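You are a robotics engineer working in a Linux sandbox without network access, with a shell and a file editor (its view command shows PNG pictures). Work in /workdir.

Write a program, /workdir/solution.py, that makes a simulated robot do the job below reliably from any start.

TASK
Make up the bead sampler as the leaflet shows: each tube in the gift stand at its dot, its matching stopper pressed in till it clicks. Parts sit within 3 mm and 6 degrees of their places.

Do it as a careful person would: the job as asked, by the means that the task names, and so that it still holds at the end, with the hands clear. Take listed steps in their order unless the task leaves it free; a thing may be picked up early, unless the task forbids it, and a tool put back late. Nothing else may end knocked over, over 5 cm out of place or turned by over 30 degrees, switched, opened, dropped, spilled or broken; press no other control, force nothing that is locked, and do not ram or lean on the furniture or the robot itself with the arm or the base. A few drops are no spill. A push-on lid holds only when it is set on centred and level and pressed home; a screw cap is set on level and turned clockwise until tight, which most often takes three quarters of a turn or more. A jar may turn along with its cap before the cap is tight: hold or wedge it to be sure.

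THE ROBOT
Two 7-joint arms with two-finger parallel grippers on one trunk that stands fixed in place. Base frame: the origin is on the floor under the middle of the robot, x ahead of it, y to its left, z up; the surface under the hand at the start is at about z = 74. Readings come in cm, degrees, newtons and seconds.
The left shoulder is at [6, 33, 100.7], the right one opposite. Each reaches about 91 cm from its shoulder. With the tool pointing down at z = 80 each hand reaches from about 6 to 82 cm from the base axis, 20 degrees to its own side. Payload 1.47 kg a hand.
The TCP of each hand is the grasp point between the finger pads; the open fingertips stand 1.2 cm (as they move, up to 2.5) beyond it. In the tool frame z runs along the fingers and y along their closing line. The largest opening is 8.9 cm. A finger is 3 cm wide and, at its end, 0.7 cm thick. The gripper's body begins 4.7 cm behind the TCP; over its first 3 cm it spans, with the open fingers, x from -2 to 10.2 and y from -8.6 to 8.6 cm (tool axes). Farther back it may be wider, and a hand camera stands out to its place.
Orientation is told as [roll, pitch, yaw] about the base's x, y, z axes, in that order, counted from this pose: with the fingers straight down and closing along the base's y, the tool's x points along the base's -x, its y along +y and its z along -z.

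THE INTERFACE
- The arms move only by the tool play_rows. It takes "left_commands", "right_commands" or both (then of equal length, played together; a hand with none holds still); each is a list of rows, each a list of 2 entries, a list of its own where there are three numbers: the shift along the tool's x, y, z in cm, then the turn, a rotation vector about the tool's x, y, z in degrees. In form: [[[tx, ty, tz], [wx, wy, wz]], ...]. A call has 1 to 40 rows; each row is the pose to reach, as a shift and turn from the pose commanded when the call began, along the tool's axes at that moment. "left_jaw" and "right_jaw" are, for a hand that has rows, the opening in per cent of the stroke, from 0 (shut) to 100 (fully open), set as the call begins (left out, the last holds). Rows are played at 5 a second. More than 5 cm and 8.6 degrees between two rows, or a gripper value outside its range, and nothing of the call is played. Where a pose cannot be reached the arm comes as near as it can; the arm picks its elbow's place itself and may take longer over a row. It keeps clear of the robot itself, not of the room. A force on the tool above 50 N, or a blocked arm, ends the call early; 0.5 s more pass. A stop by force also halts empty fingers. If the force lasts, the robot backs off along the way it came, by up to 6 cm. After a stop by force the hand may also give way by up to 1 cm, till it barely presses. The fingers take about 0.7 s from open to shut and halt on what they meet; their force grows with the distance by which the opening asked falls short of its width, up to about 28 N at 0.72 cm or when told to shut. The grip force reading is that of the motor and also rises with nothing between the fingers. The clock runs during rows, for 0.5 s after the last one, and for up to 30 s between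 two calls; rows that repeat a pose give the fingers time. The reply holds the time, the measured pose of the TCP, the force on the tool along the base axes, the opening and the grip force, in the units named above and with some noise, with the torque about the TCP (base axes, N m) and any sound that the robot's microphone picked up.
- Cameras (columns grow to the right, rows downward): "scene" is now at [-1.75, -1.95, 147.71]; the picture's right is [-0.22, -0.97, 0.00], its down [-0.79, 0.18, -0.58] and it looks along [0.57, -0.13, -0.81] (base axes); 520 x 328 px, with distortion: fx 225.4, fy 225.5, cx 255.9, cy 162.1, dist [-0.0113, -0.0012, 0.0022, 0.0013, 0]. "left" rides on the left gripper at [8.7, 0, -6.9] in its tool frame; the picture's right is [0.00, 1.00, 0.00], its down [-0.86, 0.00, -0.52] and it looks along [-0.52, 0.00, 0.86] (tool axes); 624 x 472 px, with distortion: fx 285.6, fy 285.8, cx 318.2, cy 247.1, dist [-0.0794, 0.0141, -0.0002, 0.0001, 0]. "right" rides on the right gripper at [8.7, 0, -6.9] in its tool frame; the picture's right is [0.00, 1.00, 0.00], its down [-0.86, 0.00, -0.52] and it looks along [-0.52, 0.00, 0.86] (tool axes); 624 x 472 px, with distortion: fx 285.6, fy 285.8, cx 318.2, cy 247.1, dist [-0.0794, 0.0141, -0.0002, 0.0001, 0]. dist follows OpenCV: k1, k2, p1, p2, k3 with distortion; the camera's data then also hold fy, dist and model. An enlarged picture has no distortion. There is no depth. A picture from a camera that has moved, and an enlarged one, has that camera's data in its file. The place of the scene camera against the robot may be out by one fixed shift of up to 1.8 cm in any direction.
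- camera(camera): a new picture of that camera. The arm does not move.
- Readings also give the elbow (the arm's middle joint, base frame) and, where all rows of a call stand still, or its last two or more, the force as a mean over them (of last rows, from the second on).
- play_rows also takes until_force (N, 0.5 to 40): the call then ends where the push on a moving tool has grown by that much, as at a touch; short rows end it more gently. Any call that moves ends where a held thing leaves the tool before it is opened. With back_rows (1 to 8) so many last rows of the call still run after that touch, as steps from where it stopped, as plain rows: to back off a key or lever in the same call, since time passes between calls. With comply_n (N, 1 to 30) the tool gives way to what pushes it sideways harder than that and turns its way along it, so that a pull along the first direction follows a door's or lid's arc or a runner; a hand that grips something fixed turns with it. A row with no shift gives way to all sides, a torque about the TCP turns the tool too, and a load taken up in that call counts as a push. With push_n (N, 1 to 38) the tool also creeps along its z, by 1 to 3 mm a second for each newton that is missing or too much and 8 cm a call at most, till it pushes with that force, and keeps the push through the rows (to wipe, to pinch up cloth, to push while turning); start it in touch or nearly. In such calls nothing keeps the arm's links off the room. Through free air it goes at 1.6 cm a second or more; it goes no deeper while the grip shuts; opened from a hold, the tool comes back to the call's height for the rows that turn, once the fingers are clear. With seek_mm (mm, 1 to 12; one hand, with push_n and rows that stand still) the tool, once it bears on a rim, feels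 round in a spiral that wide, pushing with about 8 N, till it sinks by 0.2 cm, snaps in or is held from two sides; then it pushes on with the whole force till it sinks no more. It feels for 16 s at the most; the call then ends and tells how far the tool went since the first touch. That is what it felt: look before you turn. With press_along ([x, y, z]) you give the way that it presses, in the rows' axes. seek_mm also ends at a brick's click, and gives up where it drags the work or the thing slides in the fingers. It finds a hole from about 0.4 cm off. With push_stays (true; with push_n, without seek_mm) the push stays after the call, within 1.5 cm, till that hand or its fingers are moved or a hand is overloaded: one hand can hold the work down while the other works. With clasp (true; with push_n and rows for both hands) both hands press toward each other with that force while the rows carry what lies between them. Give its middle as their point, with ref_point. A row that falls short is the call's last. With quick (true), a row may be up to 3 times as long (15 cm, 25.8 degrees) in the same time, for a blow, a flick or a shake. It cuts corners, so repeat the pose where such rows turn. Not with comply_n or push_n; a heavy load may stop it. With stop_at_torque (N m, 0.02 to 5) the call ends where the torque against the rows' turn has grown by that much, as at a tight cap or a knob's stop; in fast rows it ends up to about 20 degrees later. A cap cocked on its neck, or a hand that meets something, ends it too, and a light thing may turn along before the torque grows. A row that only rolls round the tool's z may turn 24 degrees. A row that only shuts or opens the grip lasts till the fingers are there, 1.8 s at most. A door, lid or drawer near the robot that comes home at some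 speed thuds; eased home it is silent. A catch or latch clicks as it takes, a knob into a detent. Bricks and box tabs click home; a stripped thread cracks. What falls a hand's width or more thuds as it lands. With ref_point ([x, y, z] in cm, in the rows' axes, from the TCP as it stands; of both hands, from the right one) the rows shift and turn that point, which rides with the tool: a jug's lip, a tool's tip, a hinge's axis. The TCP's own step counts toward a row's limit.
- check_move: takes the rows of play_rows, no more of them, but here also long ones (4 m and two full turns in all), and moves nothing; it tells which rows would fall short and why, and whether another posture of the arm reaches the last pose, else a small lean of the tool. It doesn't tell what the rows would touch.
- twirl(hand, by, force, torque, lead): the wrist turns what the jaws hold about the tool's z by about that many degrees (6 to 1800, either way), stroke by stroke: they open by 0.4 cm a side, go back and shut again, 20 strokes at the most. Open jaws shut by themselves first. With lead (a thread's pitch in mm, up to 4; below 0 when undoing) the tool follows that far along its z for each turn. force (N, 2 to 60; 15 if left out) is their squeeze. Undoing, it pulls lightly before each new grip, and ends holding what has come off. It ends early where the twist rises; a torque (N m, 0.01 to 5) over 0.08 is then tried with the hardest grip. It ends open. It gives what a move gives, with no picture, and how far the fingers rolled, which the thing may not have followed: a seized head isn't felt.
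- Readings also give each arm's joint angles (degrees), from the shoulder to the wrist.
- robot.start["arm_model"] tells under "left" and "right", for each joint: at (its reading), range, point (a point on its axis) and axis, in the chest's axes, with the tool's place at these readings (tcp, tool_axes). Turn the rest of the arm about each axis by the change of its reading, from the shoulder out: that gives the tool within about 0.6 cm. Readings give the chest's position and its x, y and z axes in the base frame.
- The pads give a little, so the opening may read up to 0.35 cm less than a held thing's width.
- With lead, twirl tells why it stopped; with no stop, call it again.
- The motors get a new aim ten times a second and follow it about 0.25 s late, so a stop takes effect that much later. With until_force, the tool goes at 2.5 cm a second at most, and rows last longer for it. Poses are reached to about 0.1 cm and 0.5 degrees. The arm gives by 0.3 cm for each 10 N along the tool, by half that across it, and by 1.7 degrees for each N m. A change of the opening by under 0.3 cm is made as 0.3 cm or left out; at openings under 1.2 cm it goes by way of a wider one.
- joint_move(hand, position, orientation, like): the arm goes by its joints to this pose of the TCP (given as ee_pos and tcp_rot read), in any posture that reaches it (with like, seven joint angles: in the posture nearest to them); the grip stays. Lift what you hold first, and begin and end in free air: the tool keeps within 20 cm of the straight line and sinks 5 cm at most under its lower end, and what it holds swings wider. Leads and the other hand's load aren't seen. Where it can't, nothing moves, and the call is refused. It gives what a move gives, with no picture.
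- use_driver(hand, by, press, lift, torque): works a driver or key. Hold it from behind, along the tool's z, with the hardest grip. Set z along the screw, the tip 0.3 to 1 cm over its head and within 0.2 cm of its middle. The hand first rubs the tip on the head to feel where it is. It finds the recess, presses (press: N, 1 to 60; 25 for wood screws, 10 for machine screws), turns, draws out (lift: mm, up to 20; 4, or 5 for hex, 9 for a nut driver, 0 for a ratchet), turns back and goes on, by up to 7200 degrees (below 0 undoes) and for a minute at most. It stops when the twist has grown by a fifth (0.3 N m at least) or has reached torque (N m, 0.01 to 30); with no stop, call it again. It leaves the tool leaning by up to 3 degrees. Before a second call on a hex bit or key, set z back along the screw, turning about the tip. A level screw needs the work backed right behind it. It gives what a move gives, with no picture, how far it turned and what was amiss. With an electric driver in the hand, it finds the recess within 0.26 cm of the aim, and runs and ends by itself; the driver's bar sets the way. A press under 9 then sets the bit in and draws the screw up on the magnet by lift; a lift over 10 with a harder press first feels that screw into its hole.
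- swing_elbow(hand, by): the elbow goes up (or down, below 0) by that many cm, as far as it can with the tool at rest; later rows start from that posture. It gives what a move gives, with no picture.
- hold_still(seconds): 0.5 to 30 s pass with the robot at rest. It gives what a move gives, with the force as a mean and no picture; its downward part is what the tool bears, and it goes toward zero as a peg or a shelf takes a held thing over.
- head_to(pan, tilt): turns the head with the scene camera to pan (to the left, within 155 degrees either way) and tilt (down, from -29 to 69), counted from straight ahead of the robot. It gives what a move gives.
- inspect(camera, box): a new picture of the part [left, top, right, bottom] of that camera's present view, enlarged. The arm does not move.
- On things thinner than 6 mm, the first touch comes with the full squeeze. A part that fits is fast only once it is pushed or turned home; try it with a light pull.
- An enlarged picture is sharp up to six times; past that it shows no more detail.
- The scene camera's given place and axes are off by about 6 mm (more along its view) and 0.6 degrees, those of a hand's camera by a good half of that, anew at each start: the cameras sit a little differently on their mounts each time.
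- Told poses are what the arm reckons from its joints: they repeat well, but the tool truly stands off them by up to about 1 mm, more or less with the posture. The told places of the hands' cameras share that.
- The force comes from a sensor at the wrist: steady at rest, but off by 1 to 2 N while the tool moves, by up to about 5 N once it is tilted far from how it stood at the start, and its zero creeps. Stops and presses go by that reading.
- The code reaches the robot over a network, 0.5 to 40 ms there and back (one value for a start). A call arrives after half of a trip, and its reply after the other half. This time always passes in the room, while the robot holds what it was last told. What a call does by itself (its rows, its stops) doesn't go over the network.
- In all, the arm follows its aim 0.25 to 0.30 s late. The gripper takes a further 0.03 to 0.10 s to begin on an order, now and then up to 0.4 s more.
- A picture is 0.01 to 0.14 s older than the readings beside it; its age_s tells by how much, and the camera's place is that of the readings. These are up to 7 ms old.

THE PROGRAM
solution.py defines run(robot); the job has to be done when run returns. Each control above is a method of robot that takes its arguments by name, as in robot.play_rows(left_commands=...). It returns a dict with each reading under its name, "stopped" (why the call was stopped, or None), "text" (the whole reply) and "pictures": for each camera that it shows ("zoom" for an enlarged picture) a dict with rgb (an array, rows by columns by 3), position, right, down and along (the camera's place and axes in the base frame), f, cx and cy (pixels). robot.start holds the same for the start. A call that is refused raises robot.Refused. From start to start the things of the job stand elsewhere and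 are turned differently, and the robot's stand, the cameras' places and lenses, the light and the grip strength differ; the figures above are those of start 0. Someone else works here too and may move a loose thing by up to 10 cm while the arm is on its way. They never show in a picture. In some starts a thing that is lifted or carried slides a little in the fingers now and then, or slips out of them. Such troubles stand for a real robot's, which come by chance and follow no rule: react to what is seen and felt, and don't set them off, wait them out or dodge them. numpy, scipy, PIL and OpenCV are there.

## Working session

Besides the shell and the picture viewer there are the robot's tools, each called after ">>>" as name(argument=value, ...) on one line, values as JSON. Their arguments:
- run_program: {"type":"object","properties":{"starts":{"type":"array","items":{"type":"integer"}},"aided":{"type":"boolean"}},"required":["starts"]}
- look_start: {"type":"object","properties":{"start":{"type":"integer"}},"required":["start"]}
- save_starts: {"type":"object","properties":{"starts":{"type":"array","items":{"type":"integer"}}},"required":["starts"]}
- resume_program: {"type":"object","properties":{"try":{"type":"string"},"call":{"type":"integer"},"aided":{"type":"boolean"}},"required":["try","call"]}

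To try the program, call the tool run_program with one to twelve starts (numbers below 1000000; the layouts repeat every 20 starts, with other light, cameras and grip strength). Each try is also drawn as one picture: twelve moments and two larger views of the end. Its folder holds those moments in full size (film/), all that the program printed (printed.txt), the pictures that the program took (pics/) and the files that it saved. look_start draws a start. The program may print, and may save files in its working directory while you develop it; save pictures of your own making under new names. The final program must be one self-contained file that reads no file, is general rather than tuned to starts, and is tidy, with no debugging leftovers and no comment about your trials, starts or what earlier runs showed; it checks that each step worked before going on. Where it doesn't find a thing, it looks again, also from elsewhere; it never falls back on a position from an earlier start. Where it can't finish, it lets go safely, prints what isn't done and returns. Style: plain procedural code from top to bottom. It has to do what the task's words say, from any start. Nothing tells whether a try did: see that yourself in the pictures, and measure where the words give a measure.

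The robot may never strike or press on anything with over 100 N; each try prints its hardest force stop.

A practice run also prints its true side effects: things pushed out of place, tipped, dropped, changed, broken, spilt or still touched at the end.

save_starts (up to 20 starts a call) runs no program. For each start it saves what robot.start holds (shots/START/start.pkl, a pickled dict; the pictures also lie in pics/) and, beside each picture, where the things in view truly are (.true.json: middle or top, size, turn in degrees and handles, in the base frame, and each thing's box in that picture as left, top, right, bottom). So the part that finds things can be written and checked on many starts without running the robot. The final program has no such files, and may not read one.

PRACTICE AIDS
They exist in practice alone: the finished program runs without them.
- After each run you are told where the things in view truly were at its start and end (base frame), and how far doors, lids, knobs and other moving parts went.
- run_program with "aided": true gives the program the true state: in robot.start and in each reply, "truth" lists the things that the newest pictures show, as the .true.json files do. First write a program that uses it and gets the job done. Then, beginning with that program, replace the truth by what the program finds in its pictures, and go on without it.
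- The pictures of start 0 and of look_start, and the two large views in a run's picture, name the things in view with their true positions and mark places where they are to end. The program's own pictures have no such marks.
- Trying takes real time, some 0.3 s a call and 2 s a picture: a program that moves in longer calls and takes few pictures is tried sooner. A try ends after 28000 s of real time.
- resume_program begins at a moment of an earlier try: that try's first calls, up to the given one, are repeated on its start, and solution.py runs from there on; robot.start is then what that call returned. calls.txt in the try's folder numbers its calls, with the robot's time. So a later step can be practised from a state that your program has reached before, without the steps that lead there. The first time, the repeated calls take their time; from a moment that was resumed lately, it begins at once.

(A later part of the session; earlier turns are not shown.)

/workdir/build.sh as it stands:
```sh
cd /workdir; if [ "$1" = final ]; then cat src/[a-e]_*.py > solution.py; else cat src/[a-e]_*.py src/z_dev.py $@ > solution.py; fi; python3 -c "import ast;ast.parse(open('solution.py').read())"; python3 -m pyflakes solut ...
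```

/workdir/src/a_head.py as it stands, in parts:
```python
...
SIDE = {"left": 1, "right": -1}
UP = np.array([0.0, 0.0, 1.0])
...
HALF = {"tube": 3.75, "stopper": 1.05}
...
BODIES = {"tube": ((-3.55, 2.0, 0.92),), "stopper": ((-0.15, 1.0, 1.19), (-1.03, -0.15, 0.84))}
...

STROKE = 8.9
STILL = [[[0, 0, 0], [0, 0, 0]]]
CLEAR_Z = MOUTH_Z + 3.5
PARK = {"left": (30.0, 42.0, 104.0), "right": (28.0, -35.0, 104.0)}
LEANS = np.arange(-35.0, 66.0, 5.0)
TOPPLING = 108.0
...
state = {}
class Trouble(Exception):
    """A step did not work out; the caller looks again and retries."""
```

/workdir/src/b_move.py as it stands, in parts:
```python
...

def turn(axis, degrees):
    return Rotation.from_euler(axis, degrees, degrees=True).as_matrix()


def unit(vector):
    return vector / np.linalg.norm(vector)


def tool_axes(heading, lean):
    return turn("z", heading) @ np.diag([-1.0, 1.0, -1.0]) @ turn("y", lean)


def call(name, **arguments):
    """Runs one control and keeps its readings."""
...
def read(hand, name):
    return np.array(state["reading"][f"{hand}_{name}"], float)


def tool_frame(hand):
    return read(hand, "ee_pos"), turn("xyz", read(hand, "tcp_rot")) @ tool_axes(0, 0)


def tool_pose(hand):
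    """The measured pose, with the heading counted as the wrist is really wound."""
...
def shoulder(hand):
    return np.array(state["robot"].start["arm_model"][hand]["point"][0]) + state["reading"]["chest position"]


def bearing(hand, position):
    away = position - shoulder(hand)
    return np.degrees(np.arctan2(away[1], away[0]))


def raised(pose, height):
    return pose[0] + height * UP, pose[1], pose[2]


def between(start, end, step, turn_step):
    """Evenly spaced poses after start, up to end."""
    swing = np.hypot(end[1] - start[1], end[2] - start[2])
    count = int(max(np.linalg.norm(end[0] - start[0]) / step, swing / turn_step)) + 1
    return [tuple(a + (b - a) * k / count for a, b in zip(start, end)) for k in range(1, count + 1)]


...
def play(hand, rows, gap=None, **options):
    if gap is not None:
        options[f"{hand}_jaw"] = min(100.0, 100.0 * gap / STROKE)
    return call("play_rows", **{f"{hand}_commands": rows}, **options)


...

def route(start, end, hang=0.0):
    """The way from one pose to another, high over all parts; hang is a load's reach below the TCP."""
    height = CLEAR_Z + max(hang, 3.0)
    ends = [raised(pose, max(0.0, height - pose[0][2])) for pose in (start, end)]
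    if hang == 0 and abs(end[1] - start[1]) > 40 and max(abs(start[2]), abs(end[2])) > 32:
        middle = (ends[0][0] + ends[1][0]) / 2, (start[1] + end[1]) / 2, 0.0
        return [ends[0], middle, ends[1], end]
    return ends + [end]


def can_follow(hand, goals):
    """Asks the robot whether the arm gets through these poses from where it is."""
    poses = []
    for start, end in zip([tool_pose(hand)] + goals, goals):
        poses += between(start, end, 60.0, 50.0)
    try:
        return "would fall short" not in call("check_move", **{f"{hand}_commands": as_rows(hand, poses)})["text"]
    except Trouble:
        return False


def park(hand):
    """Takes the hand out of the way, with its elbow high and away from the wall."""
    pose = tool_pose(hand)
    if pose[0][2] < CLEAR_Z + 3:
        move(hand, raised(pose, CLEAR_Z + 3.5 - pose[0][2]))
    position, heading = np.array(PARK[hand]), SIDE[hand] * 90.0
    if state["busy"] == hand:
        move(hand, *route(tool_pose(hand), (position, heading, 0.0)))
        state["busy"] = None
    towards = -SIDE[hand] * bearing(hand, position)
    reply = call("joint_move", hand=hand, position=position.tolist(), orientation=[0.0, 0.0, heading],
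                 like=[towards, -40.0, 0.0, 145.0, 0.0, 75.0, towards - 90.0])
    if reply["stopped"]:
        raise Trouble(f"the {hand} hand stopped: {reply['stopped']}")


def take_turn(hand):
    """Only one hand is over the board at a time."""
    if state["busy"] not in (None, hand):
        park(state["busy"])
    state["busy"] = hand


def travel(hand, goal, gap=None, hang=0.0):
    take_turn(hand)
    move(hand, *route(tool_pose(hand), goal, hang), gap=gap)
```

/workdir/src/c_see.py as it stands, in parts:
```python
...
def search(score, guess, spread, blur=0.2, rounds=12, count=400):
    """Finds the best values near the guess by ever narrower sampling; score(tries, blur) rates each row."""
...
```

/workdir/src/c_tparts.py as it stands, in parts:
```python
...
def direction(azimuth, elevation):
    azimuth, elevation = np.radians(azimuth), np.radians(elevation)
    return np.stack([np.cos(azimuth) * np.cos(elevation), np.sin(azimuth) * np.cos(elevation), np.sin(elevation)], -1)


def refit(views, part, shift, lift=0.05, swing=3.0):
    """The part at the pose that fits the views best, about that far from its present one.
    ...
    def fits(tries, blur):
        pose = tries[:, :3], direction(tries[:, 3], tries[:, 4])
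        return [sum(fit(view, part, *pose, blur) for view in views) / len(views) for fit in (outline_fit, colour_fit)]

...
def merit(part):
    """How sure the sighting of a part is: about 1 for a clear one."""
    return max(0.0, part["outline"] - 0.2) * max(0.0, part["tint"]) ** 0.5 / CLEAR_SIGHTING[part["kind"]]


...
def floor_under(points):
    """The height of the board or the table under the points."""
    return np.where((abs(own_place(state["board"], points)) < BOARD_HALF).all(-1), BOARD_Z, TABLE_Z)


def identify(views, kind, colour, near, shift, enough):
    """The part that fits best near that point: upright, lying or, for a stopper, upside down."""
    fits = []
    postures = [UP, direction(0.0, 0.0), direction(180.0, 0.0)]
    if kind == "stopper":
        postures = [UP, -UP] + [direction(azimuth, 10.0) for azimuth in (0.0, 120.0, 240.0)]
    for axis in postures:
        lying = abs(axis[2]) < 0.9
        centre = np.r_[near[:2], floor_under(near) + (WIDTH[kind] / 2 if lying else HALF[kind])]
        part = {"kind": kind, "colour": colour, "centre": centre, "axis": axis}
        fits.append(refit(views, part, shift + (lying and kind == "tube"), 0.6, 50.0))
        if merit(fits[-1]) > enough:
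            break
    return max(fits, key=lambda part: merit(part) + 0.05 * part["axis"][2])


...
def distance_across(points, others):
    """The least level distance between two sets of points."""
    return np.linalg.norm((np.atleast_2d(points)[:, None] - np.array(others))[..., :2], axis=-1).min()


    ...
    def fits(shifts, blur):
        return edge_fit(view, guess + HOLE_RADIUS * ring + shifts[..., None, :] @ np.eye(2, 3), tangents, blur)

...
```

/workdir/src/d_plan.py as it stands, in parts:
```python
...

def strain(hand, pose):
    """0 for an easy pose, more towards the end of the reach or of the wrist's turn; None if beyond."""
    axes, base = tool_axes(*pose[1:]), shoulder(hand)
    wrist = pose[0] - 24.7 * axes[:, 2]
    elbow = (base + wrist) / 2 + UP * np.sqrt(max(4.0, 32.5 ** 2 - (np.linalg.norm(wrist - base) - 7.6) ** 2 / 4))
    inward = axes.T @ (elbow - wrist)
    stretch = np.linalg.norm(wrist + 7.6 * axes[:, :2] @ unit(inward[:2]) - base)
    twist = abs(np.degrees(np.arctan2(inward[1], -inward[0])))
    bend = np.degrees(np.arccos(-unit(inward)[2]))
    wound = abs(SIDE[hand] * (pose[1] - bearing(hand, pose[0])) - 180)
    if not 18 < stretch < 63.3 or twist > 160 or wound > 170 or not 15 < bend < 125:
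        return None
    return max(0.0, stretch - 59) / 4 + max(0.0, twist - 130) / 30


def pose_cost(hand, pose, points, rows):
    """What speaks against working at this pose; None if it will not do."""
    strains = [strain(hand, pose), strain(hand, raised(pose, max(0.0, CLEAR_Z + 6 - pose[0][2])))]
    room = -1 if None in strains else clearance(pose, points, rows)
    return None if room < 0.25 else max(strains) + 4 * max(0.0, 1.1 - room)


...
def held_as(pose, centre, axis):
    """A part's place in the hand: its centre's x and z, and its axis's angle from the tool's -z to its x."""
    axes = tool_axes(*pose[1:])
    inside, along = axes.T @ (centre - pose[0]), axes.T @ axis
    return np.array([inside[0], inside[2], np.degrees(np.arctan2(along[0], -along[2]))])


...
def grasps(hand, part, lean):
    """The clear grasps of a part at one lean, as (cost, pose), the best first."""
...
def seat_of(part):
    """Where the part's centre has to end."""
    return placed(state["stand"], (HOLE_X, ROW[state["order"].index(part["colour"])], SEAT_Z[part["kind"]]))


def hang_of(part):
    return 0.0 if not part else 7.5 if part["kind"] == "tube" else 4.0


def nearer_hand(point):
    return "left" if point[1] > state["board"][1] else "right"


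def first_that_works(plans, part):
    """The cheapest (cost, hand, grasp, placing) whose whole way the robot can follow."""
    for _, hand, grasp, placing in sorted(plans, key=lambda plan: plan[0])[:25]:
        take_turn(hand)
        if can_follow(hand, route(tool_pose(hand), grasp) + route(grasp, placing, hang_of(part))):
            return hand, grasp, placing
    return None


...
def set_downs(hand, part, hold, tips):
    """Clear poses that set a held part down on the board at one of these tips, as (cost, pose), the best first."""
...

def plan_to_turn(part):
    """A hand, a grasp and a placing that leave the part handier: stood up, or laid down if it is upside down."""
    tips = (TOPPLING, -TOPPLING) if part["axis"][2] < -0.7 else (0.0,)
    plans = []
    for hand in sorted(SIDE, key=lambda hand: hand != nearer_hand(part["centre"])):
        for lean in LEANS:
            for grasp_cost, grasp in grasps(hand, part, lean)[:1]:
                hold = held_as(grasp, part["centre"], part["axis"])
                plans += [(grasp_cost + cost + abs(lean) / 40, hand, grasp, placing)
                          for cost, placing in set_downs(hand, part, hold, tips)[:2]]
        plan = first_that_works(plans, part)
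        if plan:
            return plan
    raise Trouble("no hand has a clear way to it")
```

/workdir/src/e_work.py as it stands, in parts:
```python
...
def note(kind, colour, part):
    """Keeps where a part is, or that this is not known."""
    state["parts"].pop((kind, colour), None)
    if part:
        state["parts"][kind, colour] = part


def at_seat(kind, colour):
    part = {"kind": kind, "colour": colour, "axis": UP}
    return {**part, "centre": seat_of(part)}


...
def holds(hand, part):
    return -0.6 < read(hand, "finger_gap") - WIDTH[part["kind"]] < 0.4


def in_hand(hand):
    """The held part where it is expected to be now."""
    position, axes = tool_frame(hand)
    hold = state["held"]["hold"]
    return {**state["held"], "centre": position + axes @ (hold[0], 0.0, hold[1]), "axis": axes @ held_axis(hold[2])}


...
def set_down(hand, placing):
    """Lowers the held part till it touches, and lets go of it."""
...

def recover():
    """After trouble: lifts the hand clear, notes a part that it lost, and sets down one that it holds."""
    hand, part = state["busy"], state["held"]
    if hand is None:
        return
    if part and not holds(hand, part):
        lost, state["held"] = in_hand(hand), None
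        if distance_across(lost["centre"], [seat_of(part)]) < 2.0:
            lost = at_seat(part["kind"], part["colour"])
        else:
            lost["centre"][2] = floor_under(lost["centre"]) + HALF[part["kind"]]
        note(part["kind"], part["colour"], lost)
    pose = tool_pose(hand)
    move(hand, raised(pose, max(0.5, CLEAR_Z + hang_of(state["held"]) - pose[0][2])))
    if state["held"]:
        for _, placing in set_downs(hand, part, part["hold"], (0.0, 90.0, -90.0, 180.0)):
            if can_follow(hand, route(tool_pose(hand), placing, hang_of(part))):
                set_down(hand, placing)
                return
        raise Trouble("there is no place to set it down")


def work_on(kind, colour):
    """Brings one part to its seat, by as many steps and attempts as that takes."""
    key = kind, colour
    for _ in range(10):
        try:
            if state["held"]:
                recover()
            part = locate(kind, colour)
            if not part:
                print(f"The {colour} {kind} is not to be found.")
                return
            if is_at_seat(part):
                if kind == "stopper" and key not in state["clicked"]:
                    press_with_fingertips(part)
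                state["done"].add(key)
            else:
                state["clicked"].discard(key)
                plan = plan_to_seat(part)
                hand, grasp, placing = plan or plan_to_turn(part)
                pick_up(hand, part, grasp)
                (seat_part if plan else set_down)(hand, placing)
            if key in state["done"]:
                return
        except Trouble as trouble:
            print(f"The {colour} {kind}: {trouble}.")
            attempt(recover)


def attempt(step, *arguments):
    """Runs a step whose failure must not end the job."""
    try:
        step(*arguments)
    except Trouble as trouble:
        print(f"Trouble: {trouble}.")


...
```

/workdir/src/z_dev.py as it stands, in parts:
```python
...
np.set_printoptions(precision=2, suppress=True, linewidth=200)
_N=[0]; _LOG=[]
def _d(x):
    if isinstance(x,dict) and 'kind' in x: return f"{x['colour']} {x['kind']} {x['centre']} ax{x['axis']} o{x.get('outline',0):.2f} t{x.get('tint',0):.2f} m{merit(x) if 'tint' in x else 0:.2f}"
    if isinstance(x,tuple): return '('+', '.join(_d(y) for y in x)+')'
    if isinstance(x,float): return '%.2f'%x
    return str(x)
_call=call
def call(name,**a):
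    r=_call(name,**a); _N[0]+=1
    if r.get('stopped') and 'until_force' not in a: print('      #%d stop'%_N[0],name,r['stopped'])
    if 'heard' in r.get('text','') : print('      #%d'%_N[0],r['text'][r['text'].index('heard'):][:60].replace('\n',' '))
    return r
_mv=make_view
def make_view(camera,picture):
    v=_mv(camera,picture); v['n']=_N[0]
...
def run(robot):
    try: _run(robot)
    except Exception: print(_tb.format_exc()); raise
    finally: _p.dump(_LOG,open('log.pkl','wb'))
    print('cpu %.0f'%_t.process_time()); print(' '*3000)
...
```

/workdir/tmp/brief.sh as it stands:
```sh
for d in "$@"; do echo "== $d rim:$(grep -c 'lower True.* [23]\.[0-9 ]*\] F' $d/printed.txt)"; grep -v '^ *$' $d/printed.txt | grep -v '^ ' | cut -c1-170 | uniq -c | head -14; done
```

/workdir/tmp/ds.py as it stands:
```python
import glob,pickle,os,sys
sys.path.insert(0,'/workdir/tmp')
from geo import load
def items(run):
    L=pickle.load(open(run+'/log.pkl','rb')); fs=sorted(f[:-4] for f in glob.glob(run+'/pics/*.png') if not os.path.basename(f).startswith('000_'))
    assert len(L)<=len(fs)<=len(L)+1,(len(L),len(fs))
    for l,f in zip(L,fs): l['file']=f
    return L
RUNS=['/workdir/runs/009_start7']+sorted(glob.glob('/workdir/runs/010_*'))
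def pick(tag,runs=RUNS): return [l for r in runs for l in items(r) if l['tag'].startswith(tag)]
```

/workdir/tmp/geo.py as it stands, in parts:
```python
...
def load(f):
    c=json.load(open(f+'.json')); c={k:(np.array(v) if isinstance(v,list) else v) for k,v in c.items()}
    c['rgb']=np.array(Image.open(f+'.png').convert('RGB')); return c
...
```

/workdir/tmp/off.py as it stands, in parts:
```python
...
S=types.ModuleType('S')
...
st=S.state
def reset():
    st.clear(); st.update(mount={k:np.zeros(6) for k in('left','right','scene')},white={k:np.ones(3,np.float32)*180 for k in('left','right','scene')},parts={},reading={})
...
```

```bash
cd /workdir && python3 - <<'E'
def sub(f,a,b):
    s=open(f).read(); assert a in s,(f,a); open(f,'w').write(s.replace(a,b))
sub('src/z_dev.py',"    r=_call(name,**a); _N[0]+=1\n","""    r=_call(name,**a); _N[0]+=1
    h='left' if 'left_commands' in a or a.get('hand')=='left' else 'right'
    if name in('play_rows','joint_move'): _J.append('#%d %s %s n%d %s j%s e%s F%s g%.2f'%(_N[0],name[:5],h,len(a.get(h+'_commands',[])),_d(tool_pose(h)),np.round(read(h,'joint angles')),np.round(read(h,'elbow')),read(h,'wrist_force'),read(h,'finger_gap')))
    if name=='check_move': _J.append('#%d check %s'%(_N[0],r['text'][:300].replace('\\n',' ')))
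""")
sub('src/z_dev.py',"_N=[0]; _LOG=[]","_N=[0]; _LOG=[]; _J=[]")
sub('src/z_dev.py',"finally: _p.dump(_LOG,open('log.pkl','wb'))","finally: _p.dump(_LOG,open('log.pkl','wb')); open('joints.txt','w').write('\\n'.join(_J))")
E
python3 tmp/mkres.py 015_start119 149 'part=dict(kind="stopper",colour="red",centre=np.array([53.62,-41.06,75.1]),axis=-UP)
note("stopper","red",part)
hand,grasp,placing=plan_to_turn(part)
pick_up(hand,part,grasp)
set_down(hand,placing)'
```

```text
state of 149 right None 5
```

>>> resume_program(try="015_start119", call=149)

```text
start 119: the program ran to its end; ended at 247 s after 14 calls; force stops 0; side effects: none; picture: runs/017_start119/film.png
truly, at the start (base frame, cm): red bead tube middle [61.5, 21.5, 79.2], turned -90.0 degrees; orange bead tube middle [52.5, 28.8, 78.9], turned -173.0 degrees; yellow bead tube middle [46.1, 14.0, 78.9], turned 126.0 degrees; green bead tube middle [61.5, 16.0, 79.2], turned -90.0 degrees; blue bead tube middle [60.5, 31.0, 78.9], turned -29.0 degrees; red stopper middle [53.5, -41.0, 75.0], turned 144.0 degrees; orange stopper middle [64.9, -14.4, 76.2], turned -53.0 degrees; yellow stopper middle [57.0, -25.0, 76.2], turned -90.0 degrees; green stopper middle [59.8, -31.4, 76.2], turned 52.0 degrees; blue stopper middle [51.7, -23.0, 76.2], turned 12.0 degrees; cream project board middle [55.0, -2.0, 75.8], turned -90.0 degrees; walnut gift stand middle [57.5, -2.0, 77.0], turned -90.0 degrees
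truly, at the end (base frame, cm): red bead tube middle [58.1, 6.3, 79.7], turned -91.0 degrees; orange bead tube middle [58.1, 2.1, 79.7], turned -173.0 degrees; yellow bead tube middle [58.1, -2.0, 79.7], turned 126.0 degrees; green bead tube middle [58.1, -6.2, 79.7], turned -90.0 degrees; blue bead tube middle [58.0, -10.5, 79.7], turned -29.0 degrees; red stopper middle [46.4, -13.1, 76.4], turned 81.0 degrees; orange stopper middle [64.9, -14.4, 76.2], turned -53.0 degrees; yellow stopper middle [57.0, -25.0, 76.2], turned -90.0 degrees; green stopper middle [59.8, -31.4, 76.2], turned 52.0 degrees; blue stopper middle [51.7, -23.0, 76.2], turned 12.0 degrees; walnut gift stand middle [57.5, -2.0, 77.0], turned -90.0 degrees; cream project board middle [55.0, -2.0, 75.8], turned -90.0 degrees; leaflet middle [85.0, -4.2, 87.3], turned -85.0 degrees
```

```bash
cd /workdir && cat runs/017_start119/joints.txt | cut -c1-260
```

```text
#150 check every row is in reach
#151 play_ right n8 ([ 53.6  -40.82  82.83], -74.81, -5.10) j[  -0.   13.   -8.  126.   -5.   39. -109.] e[ 18. -34. 128.] F[0.3 0.3 0.1] g4.74
#153 play_ right n2 ([ 53.51 -40.82  81.85], -74.81, -5.10) j[  -0.   14.   -8.  127.   -5.   37. -109.] e[ 18. -34. 128.] F[0.1 0.3 0.2] g3.74
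#154 play_ right n12 ([ 53.52 -40.89  76.8 ], -75.31, -5.10) j[  -1.   21.   -7.  128.   -4.   30. -108.] e[ 21. -34. 126.] F[ 0.1  0.1 -0.1] g3.74
#156 play_ right n4 ([ 53.52 -40.88  76.82], -75.31, -5.10) j[  -1.   21.   -7.  128.   -4.   30. -108.] e[ 21. -34. 126.] F[0.2 0.1 0.2] g2.41
#157 play_ right n23 ([ 47.23 -18.24  91.04], -184.24, 53.60) j[ -51.  -37.   83.  140.  176.   -3. -128.] e[ -1. -16. 124.] F[ 1.7 -2.3 -0.6] g2.41
#158 play_ right n8 ([ 45.85 -12.89  80.86], -210.08, 66.70) j[-69. -75. 120. 113. 166. -31. -64.] e[  0.  -4. 106.] F[ 4.4 -2.8 -0.8] g2.41
#160 play_ right n2 ([ 45.79 -12.73  78.8 ], -209.68, 65.50) j[-71. -75. 124. 112. 162. -30. -58.] e[  1.  -4. 106.] F[ 4.1 -2.6 -0.9] g2.41
#161 play_ right n10 ([ 45.75 -12.82  77.6 ], -209.94, 65.80) j[-74. -73. 130. 112. 152. -32. -47.] e[  2.  -4. 106.] F[ 4.3 -3.  -0.1] g2.41
#162 play_ right n4 ([ 45.75 -12.82  77.6 ], -209.94, 65.80) j[-74. -74. 130. 112. 152. -32. -47.] e[  2.  -4. 106.] F[ 4.1 -3.  -0.7] g3.26
#163 play_ right n3 ([ 45.72 -12.81  83.59], -209.94, 65.80) j[-71. -65. 125. 116. 149. -33. -52.] e[  1.  -5. 110.] F[ 4.2 -2.8 -0.7] g3.26
```

```bash
cd /workdir && python3 - <<'E'
def sub(f,a,b):
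    s=open(f).read(); assert a in s,(f,a); open(f,'w').write(s.replace(a,b))
def cut(f,a,b,new):
    s=open(f).read(); i=s.index(a); j=s.index(b,i); open(f,'w').write(s[:i]+new+s[j:])
cut('src/d_plan.py','def strain(','def pose_cost','''def arm_posture(hand, pose):
    """The arm's stretch and the angles of its three wrist joints at a pose, with the elbow up."""
    axes = tool_axes(*pose[1:])
    flange = pose[0] - FLANGE_BACK * axes[:, 2] - shoulder(hand)
    wrist = flange
    for _ in range(3):
        stretch = np.linalg.norm(wrist)
        cos = np.clip((stretch ** 2 + FOREARM ** 2 - UPPER_ARM ** 2) / (2 * stretch * FOREARM), -1, 1)
        azimuth, dip = np.degrees([np.arctan2(wrist[1], wrist[0]), np.arcsin(wrist[2] / stretch) - np.arccos(cos)])
        forearm, under = direction(azimuth + np.zeros(2), dip - FOREARM_KINK - np.array([0, 90])) @ axes
        wrist = flange - WRIST_OFFSET * axes[:, :2] @ unit(forearm[:2])
    roll = np.arccos(np.clip(under[2] / np.hypot(*forearm[:2]), -1, 1))
    return np.linalg.norm(wrist), *np.degrees([roll, np.arccos(forearm[2]), abs(np.arctan2(forearm[1], forearm[0]))])


def strain(hand, pose):
    """0 for an easy pose, more towards the limits of the arm and towards a straight wrist; None if beyond."""
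    stretch, roll, bend, twist = arm_posture(hand, pose)
    wound = abs(SIDE[hand] * (pose[1] - bearing(hand, pose[0])) - 180)
    if not 15 < stretch < 63.3 or roll > 105 or not 14 < bend < 125 or twist > 160 or wound > 170:
        return None
    return max(0.0, stretch - 59) / 4 + max(0.0, twist - 130) / 30 + max(0.0, 22 - bend) / 8 + max(0.0, roll - 75) / 30


''')
sub('src/a_head.py','STROKE = 8.9\n','''# The arms.
UPPER_ARM, FOREARM, FOREARM_KINK, WRIST_OFFSET, FLANGE_BACK = 29.8, 35.1, 12.0, 7.6, 24.7
STROKE = 8.9
''')
sub('src/b_move.py','''def turn(axis, degrees):
    return Rotation.from_euler(axis, degrees, degrees=True).as_matrix()
''','''def turn(axis, degrees):
    return Rotation.from_euler(axis, degrees, degrees=True).as_matrix()
''')
cut('src/b_move.py','def route(','def can_follow','''def route(hand, start, end, hang=0.0):
    """The easiest way from one pose to another, high over all parts; hang is a load's reach below the TCP."""
    first, last = (raised(pose, max(0.0, CLEAR_Z + max(hang, 3.0) - pose[0][2])) for pose in (start, end))
    ways = [[first, last]]
    for most in (25.0, 0.0):
        righted = [(*pose[:2], np.clip(pose[2], -most, most)) for pose in (first, last)]
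        ways += [[first, righted[0], last], [first, righted[1], last], [first, *righted, last]]

    def effort(way):
        strains = [strain(hand, pose) for leg in zip(way, way[1:]) for pose in between(*leg, 12.0, 15.0)]
        return max(3.0 if value is None else value for value in strains) + strains.count(None) + 0.15 * len(way)

    return min(ways, key=effort) + [end]


''')
cut('src/b_move.py','def park(','def take_turn','''def park(hand):
    """Takes the hand out of the way, with its elbow high and away from the wall."""
    position, heading, hang = np.array(PARK[hand]), SIDE[hand] * 90.0, hang_of(state["held"])
    if state["busy"] == hand:
        attempt(move, hand, *route(hand, tool_pose(hand), (position, heading, 0.0), hang))
    for _ in range(3):
        rise = CLEAR_Z + 7.5 + hang - read(hand, "ee_pos")[2]
        if rise > 0.5:
            up = tool_frame(hand)[1].T @ UP
            play(hand, [[(share * rise * up).tolist(), [0, 0, 0]] for share in np.linspace(0.1, 1, 10)])
    towards = -SIDE[hand] * bearing(hand, position)
    reply = call("joint_move", hand=hand, position=position.tolist(), orientation=[0.0, 0.0, heading],
                 like=[towards, -40.0, 0.0, 145.0, 0.0, 75.0, towards - 90.0])
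    if reply["stopped"]:
        raise Trouble(f"the {hand} hand stopped: {reply['stopped']}")
    if state["busy"] == hand and not state["held"]:
        state["busy"] = None


''')
sub('src/b_move.py','route(tool_pose(hand), goal, hang)','route(hand, tool_pose(hand), goal, hang)')
sub('src/d_plan.py','route(tool_pose(hand), grasp) + route(grasp, placing, hang_of(part))','route(hand, tool_pose(hand), grasp) + route(hand, grasp, placing, hang_of(part))')
sub('src/e_work.py','route(tool_pose(hand), placing, hang_of(part))','route(hand, tool_pose(hand), placing, hang_of(part))')
E
grep -n "_ee_pos\b" runs/*/printed.txt 2>/dev/null | head -0
cat > tmp/t10.py <<'E'
from off import *
import re,sys
reset()
s0=pickle.load(open('/workdir/shots/19/start.pkl','rb'))
st['robot']=types.SimpleNamespace(start=s0); st['reading']=s0
for f in sys.argv[1:]:
  for l in open(f):
    m=re.match(r'#(\d+) \S+ (\w+) n\d+ \(\[(.*?)\], (.*?), (.*?)\) j\[(.*?)\]',l)
    if m:
        pose=np.array(m[3].split(),float),float(m[4]),float(m[5]); j=np.array(m[6].split(),float)
        print(m[1],m[2],pose[0],pose[1:],np.round(S.arm_posture(m[2],pose)),j,S.strain(m[2],pose))
for k in range(20):
    s=pickle.load(open(f'/workdir/shots/{k}/start.pkl','rb')); print(k,s['left_ee_pos'],s['right_ee_pos'])
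E
python3 tmp/t10.py runs/017_start119/joints.txt
```

```text
151 right [ 53.6  -40.82  82.83] (-74.81, -5.1) [ 40.   7.  40. 107.] [  -0.   13.   -8.  126.   -5.   39. -109.] 0.0
153 right [ 53.51 -40.82  81.85] (-74.81, -5.1) [ 40.   8.  38. 107.] [  -0.   14.   -8.  127.   -5.   37. -109.] 0.0
154 right [ 53.52 -40.89  76.8 ] (-75.31, -5.1) [ 40.   9.  31. 105.] [  -1.   21.   -7.  128.   -4.   30. -108.] 0.0
156 right [ 53.52 -40.88  76.82] (-75.31, -5.1) [ 40.   9.  31. 105.] [  -1.   21.   -7.  128.   -4.   30. -108.] 0.0
157 right [ 47.23 -18.24  91.04] (-184.24, 53.6) [ 28. 113.  23. 131.] [ -51.  -37.   83.  140.  176.   -3. -128.] None
158 right [ 45.85 -12.89  80.86] (-210.08, 66.7) [ 35.  88.  66. 157.] [-69. -75. 120. 113. 166. -31. -64.] 1.3242048183592046
160 right [ 45.79 -12.73  78.8 ] (-209.68, 65.5) [ 35.  89.  64. 159.] [-71. -75. 124. 112. 162. -30. -58.] 1.43558013729886
161 right [ 45.75 -12.82  77.6 ] (-209.94, 65.8) [ 36.  90.  65. 161.] [-74. -73. 130. 112. 152. -32. -47.] None
162 right [ 45.75 -12.82  77.6 ] (-209.94, 65.8) [ 36.  90.  65. 161.] [-74. -74. 130. 112. 152. -32. -47.] None
163 right [ 45.72 -12.81  83.59] (-209.94, 65.8) [ 34.  86.  65. 152.] [-71. -65. 125. 116. 149. -33. -52.] 1.1040715800556544
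0 [38.23, 8.5, 108.44] [42.19, -19.0, 100.96]
1 [41.59, 20.25, 107.08] [43.4, -16.12, 106.52]
2 [57.21, 26.54, 100.32] [43.4, -16.02, 102.76]
3 [42.98, 25.81, 100.81] [36.21, -15.08, 108.21]
4 [44.61, 12.38, 104.63] [40.23, -22.88, 110.37]
5 [36.3, 14.75, 109.28] [41.56, -20.31, 104.65]
6 [42.79, 17.79, 102.8] [42.91, -17.42, 105.22]
7 [37.61, 10.99, 107.77] [41.37, -27.39, 110.69]
8 [41.19, 21.09, 109.51] [38.03, -9.39, 107.25]
9 [40.84, 21.64, 104.63] [36.17, -14.99, 108.74]
10 [44.1, 67.81, 101.73] [42.37, -18.61, 102.56]
11 [31.11, 64.2, 110.63] [47.71, -11.08, 103.18]
12 [41.89, 19.71, 105.73] [43.6, -15.56, 104.12]
13 [42.95, 17.34, 107.56] [45.89, -28.11, 102.93]
14 [34.67, 18.21, 110.09] [44.46, -12.94, 100.21]
15 [37.68, 10.64, 109.76] [40.24, -22.74, 107.5]
16 [44.45, 12.98, 103.42] [49.91, -33.68, 103.35]
17 [43.23, 16.49, 105.31] [26.81, -53.74, 108.26]
18 [44.87, 28.85, 102.91] [43.61, -15.35, 100.94]
19 [42.12, 19.22, 106.36] [41.84, -19.87, 106.68]
```

```bash
cd /workdir && cat > tmp/ed.py <<'E'
def sub(f,a,b):
    s=open(f).read(); assert a in s,(f,a); open(f,'w').write(s.replace(a,b))
def cut(f,a,b,new):
    s=open(f).read(); i=s.index(a); j=s.index(b,i) if b else len(s); open(f,'w').write(s[:i]+new+s[j:])
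E
PYTHONPATH=tmp python3 - <<'E'
from ed import *
cut('src/b_move.py','def park(','def take_turn','''def lift(hand, height):
    """Lifts the tool straight up to that height, however it is turned."""
    position, axes = tool_frame(hand)
    if position[2] < height - 0.5:
        shifts = np.linspace(0, height - position[2], int((height - position[2]) / 2.5) + 2)[1:, None] * (UP @ axes)
        reply = play(hand, [[shift, [0, 0, 0]] for shift in shifts.tolist()])
        if reply["stopped"]:
            raise Trouble(f"the {hand} hand stopped: {reply['stopped']}")


def park(hand):
    """Takes the hand out of the way, into a posture with the elbow high and away from the wall."""
    position, heading, hang = np.array(PARK[hand]), SIDE[hand] * 90.0, hang_of(state["held"])
    if state["busy"] == hand:
        attempt(move, hand, *route(hand, tool_pose(hand), (position, heading, 0.0), hang))
    lift(hand, CLEAR_Z + 7.5 + hang)
    towards = -SIDE[hand] * bearing(hand, position)
    reply = call("joint_move", hand=hand, position=position.tolist(), orientation=[0.0, 0.0, heading],
                 like=[towards, -40.0, 0.0, 145.0, 0.0, 75.0, towards - 90.0])
    if reply["stopped"]:
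        raise Trouble(f"the {hand} hand stopped: {reply['stopped']}")
    if not state["held"]:
        state["busy"] = None


''')
cut('src/d_plan.py','def plan_to_turn(',None,'''def plan_to_turn(part):
    """A hand, a grasp and a placing that leave the part handier: stood up or else laid down on the board."""
    for tips in [(TOPPLING, -TOPPLING)] if part["axis"][2] < -0.7 else [(0.0,), (90.0, -90.0)]:
        for hand in sorted(SIDE, key=lambda hand: hand != nearer_hand(part["centre"])):
            plans = []
            for lean in LEANS:
                for grasp_cost, grasp in grasps(hand, part, lean)[:1]:
                    hold = held_as(grasp, part["centre"], part["axis"])
                    plans += [(grasp_cost + cost + abs(lean) / 40, hand, grasp, placing)
                              for cost, placing in set_downs(hand, part, hold, tips)[:2]]
            plan = first_that_works(plans, part)
            if plan:
                return plan
    raise Trouble("no hand has a clear way to it")
''')
cut('src/e_work.py','def recover(','def work_on','''def recover():
    """After trouble: notes a part that was lost, takes the hand clear, and sets down a part that it holds."""
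    hand, part = state["busy"], state["held"]
    if hand is None:
        return
    if part and not holds(hand, part):
        lost, state["held"] = in_hand(hand), None
        if distance_across(lost["centre"], [seat_of(part)]) < 2.0:
            lost = at_seat(part["kind"], part["colour"])
        else:
            lost["centre"][2] = floor_under(lost["centre"]) + HALF[part["kind"]]
        note(part["kind"], part["colour"], lost)
    attempt(lift, hand, CLEAR_Z + max(3.0, hang_of(state["held"])))
    park(hand)
    if state["held"]:
        for tips in ((0.0,), (90.0, -90.0, 180.0)):
            for _, placing in set_downs(hand, part, part["hold"], tips):
                if can_follow(hand, route(hand, tool_pose(hand), placing, hang_of(part))):
                    set_down(hand, placing)
                    return
        raise Trouble("there is no place to set it down")


''')
E
sh build.sh
```

```text
(no output)
```

>>> run_program(starts=[109,119])

```text
start 109: the program ran to its end; ended at 406 s after 290 calls; force stops 0; side effects: none; picture: runs/018_start109/film.png
truly, at the start (base frame, cm): red bead tube middle [51.5, 21.5, 79.2], turned -90.0 degrees; orange bead tube middle [39.4, 29.9, 78.9], turned -127.0 degrees; yellow bead tube middle [37.5, 19.3, 78.9], turned 26.0 degrees; green bead tube middle [51.5, 16.0, 79.2], turned -90.0 degrees; blue bead tube middle [51.6, 37.2, 75.1], turned -179.0 degrees; red stopper middle [45.0, -30.1, 76.2], turned -45.0 degrees; orange stopper middle [48.8, -19.6, 76.2], turned -180.0 degrees; yellow stopper middle [47.0, -25.0, 76.2], turned -90.0 degrees; green stopper middle [51.0, -26.9, 76.2], turned -5.0 degrees; blue stopper middle [42.4, -23.3, 76.2], turned 75.0 degrees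; walnut gift stand middle [47.5, -2.0, 77.0], turned -90.0 degrees; cream project board middle [45.0, -2.0, 75.8], turned -90.0 degrees; leaflet middle [76.9, -3.8, 87.3], turned -81.0 degrees
truly, at the end (base frame, cm): red bead tube middle [48.0, 6.4, 79.7], turned -91.0 degrees; orange bead tube middle [47.9, 2.2, 79.7], turned -127.0 degrees; yellow bead tube middle [47.9, -2.0, 79.7], turned 25.0 degrees; green bead tube middle [47.9, -6.2, 79.7], turned -90.0 degrees; blue bead tube middle [47.8, -10.4, 79.7], turned 136.0 degrees; red stopper middle [48.0, 6.4, 83.7], turned -46.0 degrees; orange stopper middle [47.9, 2.2, 83.7], turned 180.0 degrees; yellow stopper middle [47.9, -2.0, 83.7], turned -135.0 degrees; green stopper middle [47.9, -6.2, 83.7], turned -6.0 degrees; blue stopper middle [47.8, -10.4, 83.7], turned 75.0 degrees

start 119: the program ran to its end; ended at 403 s after 282 calls; force stops 0; side effects: none; picture: runs/018_start119/film.png
truly, at the start (base frame, cm): red bead tube middle [61.5, 21.5, 79.2], turned -90.0 degrees; orange bead tube middle [52.5, 28.8, 78.9], turned -173.0 degrees; yellow bead tube middle [46.1, 14.0, 78.9], turned 126.0 degrees; green bead tube middle [61.5, 16.0, 79.2], turned -90.0 degrees; blue bead tube middle [60.5, 31.0, 78.9], turned -29.0 degrees; red stopper middle [53.5, -41.0, 75.0], turned 144.0 degrees; orange stopper middle [64.9, -14.4, 76.2], turned -53.0 degrees; yellow stopper middle [57.0, -25.0, 76.2], turned -90.0 degrees; green stopper middle [59.8, -31.4, 76.2], turned 52.0 degrees; blue stopper middle [51.7, -23.0, 76.2], turned 12.0 degrees; cream project board middle [55.0, -2.0, 75.8], turned -90.0 degrees; walnut gift stand middle [57.5, -2.0, 77.0],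 turned -90.0 degrees
truly, at the end (base frame, cm): red bead tube middle [57.9, 6.4, 79.7], turned -91.0 degrees; orange bead tube middle [57.9, 2.1, 79.7], turned -173.0 degrees; yellow bead tube middle [57.8, -2.1, 79.7], turned 124.0 degrees; green bead tube middle [57.9, -6.2, 79.7], turned -90.0 degrees; blue bead tube middle [57.8, -10.5, 79.7], turned -30.0 degrees; red stopper middle [57.9, 6.4, 83.7], turned -134.0 degrees; orange stopper middle [57.9, 2.1, 83.7], turned -99.0 degrees; yellow stopper middle [57.8, -2.1, 83.7], turned -91.0 degrees; green stopper middle [57.9, -6.2, 83.7], turned 52.0 degrees; blue stopper middle [57.8, -10.5, 83.7], turned 11.0 degrees
```

```bash
cd /workdir && sh tmp/brief.sh runs/018_*
```

```text
== runs/018_start109 rim:1
      1 The blue tube: it is no longer where it was.
      1 The bead sampler is made up.
      1 cpu 38
== runs/018_start119 rim:0
      1 The bead sampler is made up.
      1 cpu 40
```

```bash
cd /workdir && grep -v '^ *$' runs/018_start109/printed.txt | sed -n '16,42p' | cut -c1-200;  grep -v '^ *$' runs/018_start119/printed.txt | grep -A22 -m1 'look_into red stopper' | cut -c1-200; cat > tmp/jx.py <<'E'
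import re,sys,numpy as np
for f in sys.argv[1:]:
    J=[];E=[]
    for l in open(f+'/joints.txt'):
        m=re.search(r'j\[(.*?)\] e\[(.*?)\]',l)
        if m: J.append(np.array(m[1].split(),float)); E.append(np.array(m[2].split(),float))
    J=np.array(J);E=np.array(E); print(f[-8:],'|j3|',abs(J[:,2]).max(),'|j5|',abs(J[:,4]).max(),'j6min',J[:,5].min(),'|j7|',abs(J[:,6]).max(),'elbow y',E[:,1].min(),'z',E[:,2].min(), 'checks failed',sum('check' in l and 'every row' not in l for l in open(f+'/joints.txt')))
E
python3 tmp/jx.py runs/018_*
```

```text
  #39 74s look_into blue tube [51.59 35.75 74.85] ax[ 0.02 -1.   -0.09] o0.42 t0.91 m0.64 [0.9]
  #39 74s plan_to_seat None [0.5]
  #40 74s plan_to_turn (left, ([51.62 33.96 76.63], 91.19, 0.00), ([37.13 10.91 78.25], 90.00, 5.21)) [1.0]
  #42 79s refit pick_up blue tube [51.55 35.68 74.84] ax[ 0.04 -1.   -0.09] o0.25 t0.86 m0.13 [0.1]
The blue tube: it is no longer where it was.
  #49 88s look_into blue tube [51.54 37.22 75.14] ax[-0.02  1.    0.01] o0.60 t0.88 m1.13 [0.9]
  #56 88s plan_to_seat (left, ([51.47 40.92 76.8 ], 91.07, 55.00), ([ 46.81 -11.45  83.46], 45.00, -34.31)) [0.6]
  #58 93s refit pick_up blue tube [51.5  37.32 75.13] ax[-0.02  1.   -0.  ] o0.67 t0.96 m1.40 [0.1]
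  #60 97s lower False [ 0.03  0.03 -0.09] F[ 0.4 -0.3  0.1] [0.0]
  #61 97s fit_hold [  0.85   3.95 -35.37] -> [  0.76   4.15 -37.96] y0.07 o0.67 [0.2]
  #65 105s fit_hold [  0.85   3.95 -35.37] -> [  0.91   4.15 -38.05] y0.08 o0.77 [0.2]
  #65 105s see_opening [-0.08 -0.04  0.  ] [0.0]
  #68 112s lower True [ 0.01 -0.02  0.38] F[ 0.6 -0.4  0.5] [0.0]
  #71 114s refit seat_part blue tube [ 47.88 -10.24  79.71] ax[0. 0. 1.] o0.61 t0.53 m0.91 [0.1]
  #75 119s look_into green tube [51.47 16.06 79.28] ax[0. 0. 1.] o0.73 t0.43 m1.05 [0.3]
  #76 119s plan_to_seat (left, ([51.47 16.06 82.88], 90.00, 0.00), ([47.94 -6.1  83.35], 90.00, 0.00)) [1.4]
  #78 123s refit pick_up green tube [51.47 16.05 79.27] ax[0. 0. 1.] o0.74 t0.39 m1.01 [0.1]
  #80 127s lower False [ 0.04  0.01 -0.02] F[ 0.5 -0.5  0.3] [0.0]
  #81 127s fit_hold [ 0.01  3.58 -0.1 ] -> [-0.02  3.62  0.62] y0.09 o0.74 [0.2]
  #84 132s fit_hold [ 0.01  3.58 -0.1 ] -> [-0.03  3.68 -0.53] y-0.02 o0.79 [0.2]
  #84 132s see_opening [0.01 0.06 0.  ] [0.0]
  #87 138s lower True [-0.    0.    0.37] F[ 0.4 -0.2  0.2] [0.0]
  #90 141s refit seat_part green tube [47.88 -6.07 79.78] ax[0. 0. 1.] o0.75 t0.45 m1.11 [0.1]
  #94 146s look_into yellow tube [37.45 19.34 79.04] ax[0. 0. 1.] o0.81 t0.42 m1.20 [0.3]
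  #95 146s plan_to_seat (left, ([37.45 19.34 82.64], 90.00, 0.00), ([47.93 -1.9  83.35], 90.00, 0.00)) [1.1]
  #97 150s refit pick_up yellow tube [37.44 19.31 79.04] ax[0. 0. 1.] o0.77 t0.48 m1.20 [0.1]
  #99 154s lower False [ 0.1   0.02 -0.07] F[ 0.2 -0.2  0.1] [0.0]
  #136 206s look_into red stopper [ 53.6  -41.09  75.14] ax[-0. -0. -1.] o0.77 t0.98 m0.97 [1.1]
  #136 206s plan_to_seat None [3.1]
  #137 206s plan_to_turn (right, ([ 53.55 -40.91  76.88], -75.00, -5.00), ([ 48.06 -17.93  77.84], -60.00, 67.00)) [4.7]
  #139 217s refit pick_up red stopper [ 53.54 -41.08  75.14] ax[-0. -0. -1.] o0.76 t0.98 m0.96 [0.1]
  #141 221s lower False [ 0.07 -0.03  0.05] F[0.3 0.1 0.1] [0.0]
  #142 221s fit_hold [  0.01   1.79 174.9 ] -> [  0.08   1.83 173.85] y-0.10 o0.81 [0.2]
  #145 227s fit_hold [  0.01   1.79 174.9 ] -> [  0.17   1.88 173.21] y-0.10 o0.86 [0.2]
  #147 230s lower True [0.   0.   0.86] F[-0.8 -0.1  2.7] [0.0]
  #153 238s look_into red stopper [ 47.64 -17.33  76.45] ax[-0.46  0.84  0.3 ] o0.80 t0.97 m1.02 [1.1]
  #154 238s plan_to_seat (right, ([ 47.15 -16.41  78.28], -61.44, -20.00), ([58.04  4.95 85.19], -90.00, 52.75)) [0.5]
  #156 242s refit pick_up red stopper [ 47.58 -17.32  76.46] ax[-0.46  0.84  0.3 ] o0.82 t0.97 m1.05 [0.1]
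  #158 246s lower False [-0.   -0.06 -0.01] F[ 1.2 -0.2 -0.2] [0.0]
  #159 246s fit_hold [-0.32  2.04 52.64] -> [-0.29  2.03 53.58] y-0.05 o0.92 [0.2]
  #162 251s fit_hold [-0.32  2.04 52.64] -> [-0.1   1.96 55.11] y-0.04 o0.87 [0.2]
  #162 251s refit see_opening red tube [58.1   6.54 79.76] ax[0. 0. 1.] o0.81 t0.28 m0.98 [0.1]
  #162 251s see_opening [0.07 0.16 0.  ] [0.1]
  #165 256s lower True [-0.   -0.05  0.85] F[-2.1 -0.9  2.6] [0.0]
      #166 heard: snap
  #171 263s press True [58.06  4.92 85.05] F[-0.4 -0.4  4.1] [0.0]
  #174 265s refit seat_part red stopper [57.99  6.54 83.68] ax[0. 0. 1.] o0.86 t0.98 m1.12 [0.1]
  #178 270s look_into orange stopper [ 65.   -14.44  76.27] ax[0. 0. 1.] o0.83 t0.98 m1.08 [0.3]
  #179 270s plan_to_seat (right, ([ 65.   -14.44  78.52], -45.00, 0.00), ([58.04  2.18 85.9 ], -90.00, 0.00)) [1.9]
  #181 274s refit pick_up orange stopper [ 64.94 -14.44  76.28] ax[0. 0. 1.] o0.83 t0.98 m1.07 [0.1]
start109 |j3| 142.0 |j5| 53.0 j6min 29.0 |j7| 150.0 elbow y -36.0 z 115.0 checks failed 6
start119 |j3| 49.0 |j5| 67.0 j6min 29.0 |j7| 152.0 elbow y -36.0 z 115.0 checks failed 0
```

```bash
cd /workdir && PYTHONPATH=tmp python3 - <<'E'
from ed import *
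sub('src/c_tparts.py','''        if merit(fits[-1]) > enough:
            break
    return max(fits''','''        if lying:
            fits.append(refit(views, end_for_end(fits[-1]), 0.3, 0.4, 10.0))
        if max(merit(fit) for fit in fits) > enough:
            break
    return max(fits''')
sub('src/c_tparts.py','''def identify(''','''def end_for_end(part):
    """The part the other way round, with its coloured body at the same place."""
    low, high, _ = BODIES[part["kind"]][0]
    return {**part, "centre": part["centre"] + (low + high) * part["axis"], "axis": -part["axis"]}


def identify(''')
E
sh build.sh
```

```text
(no output)
```

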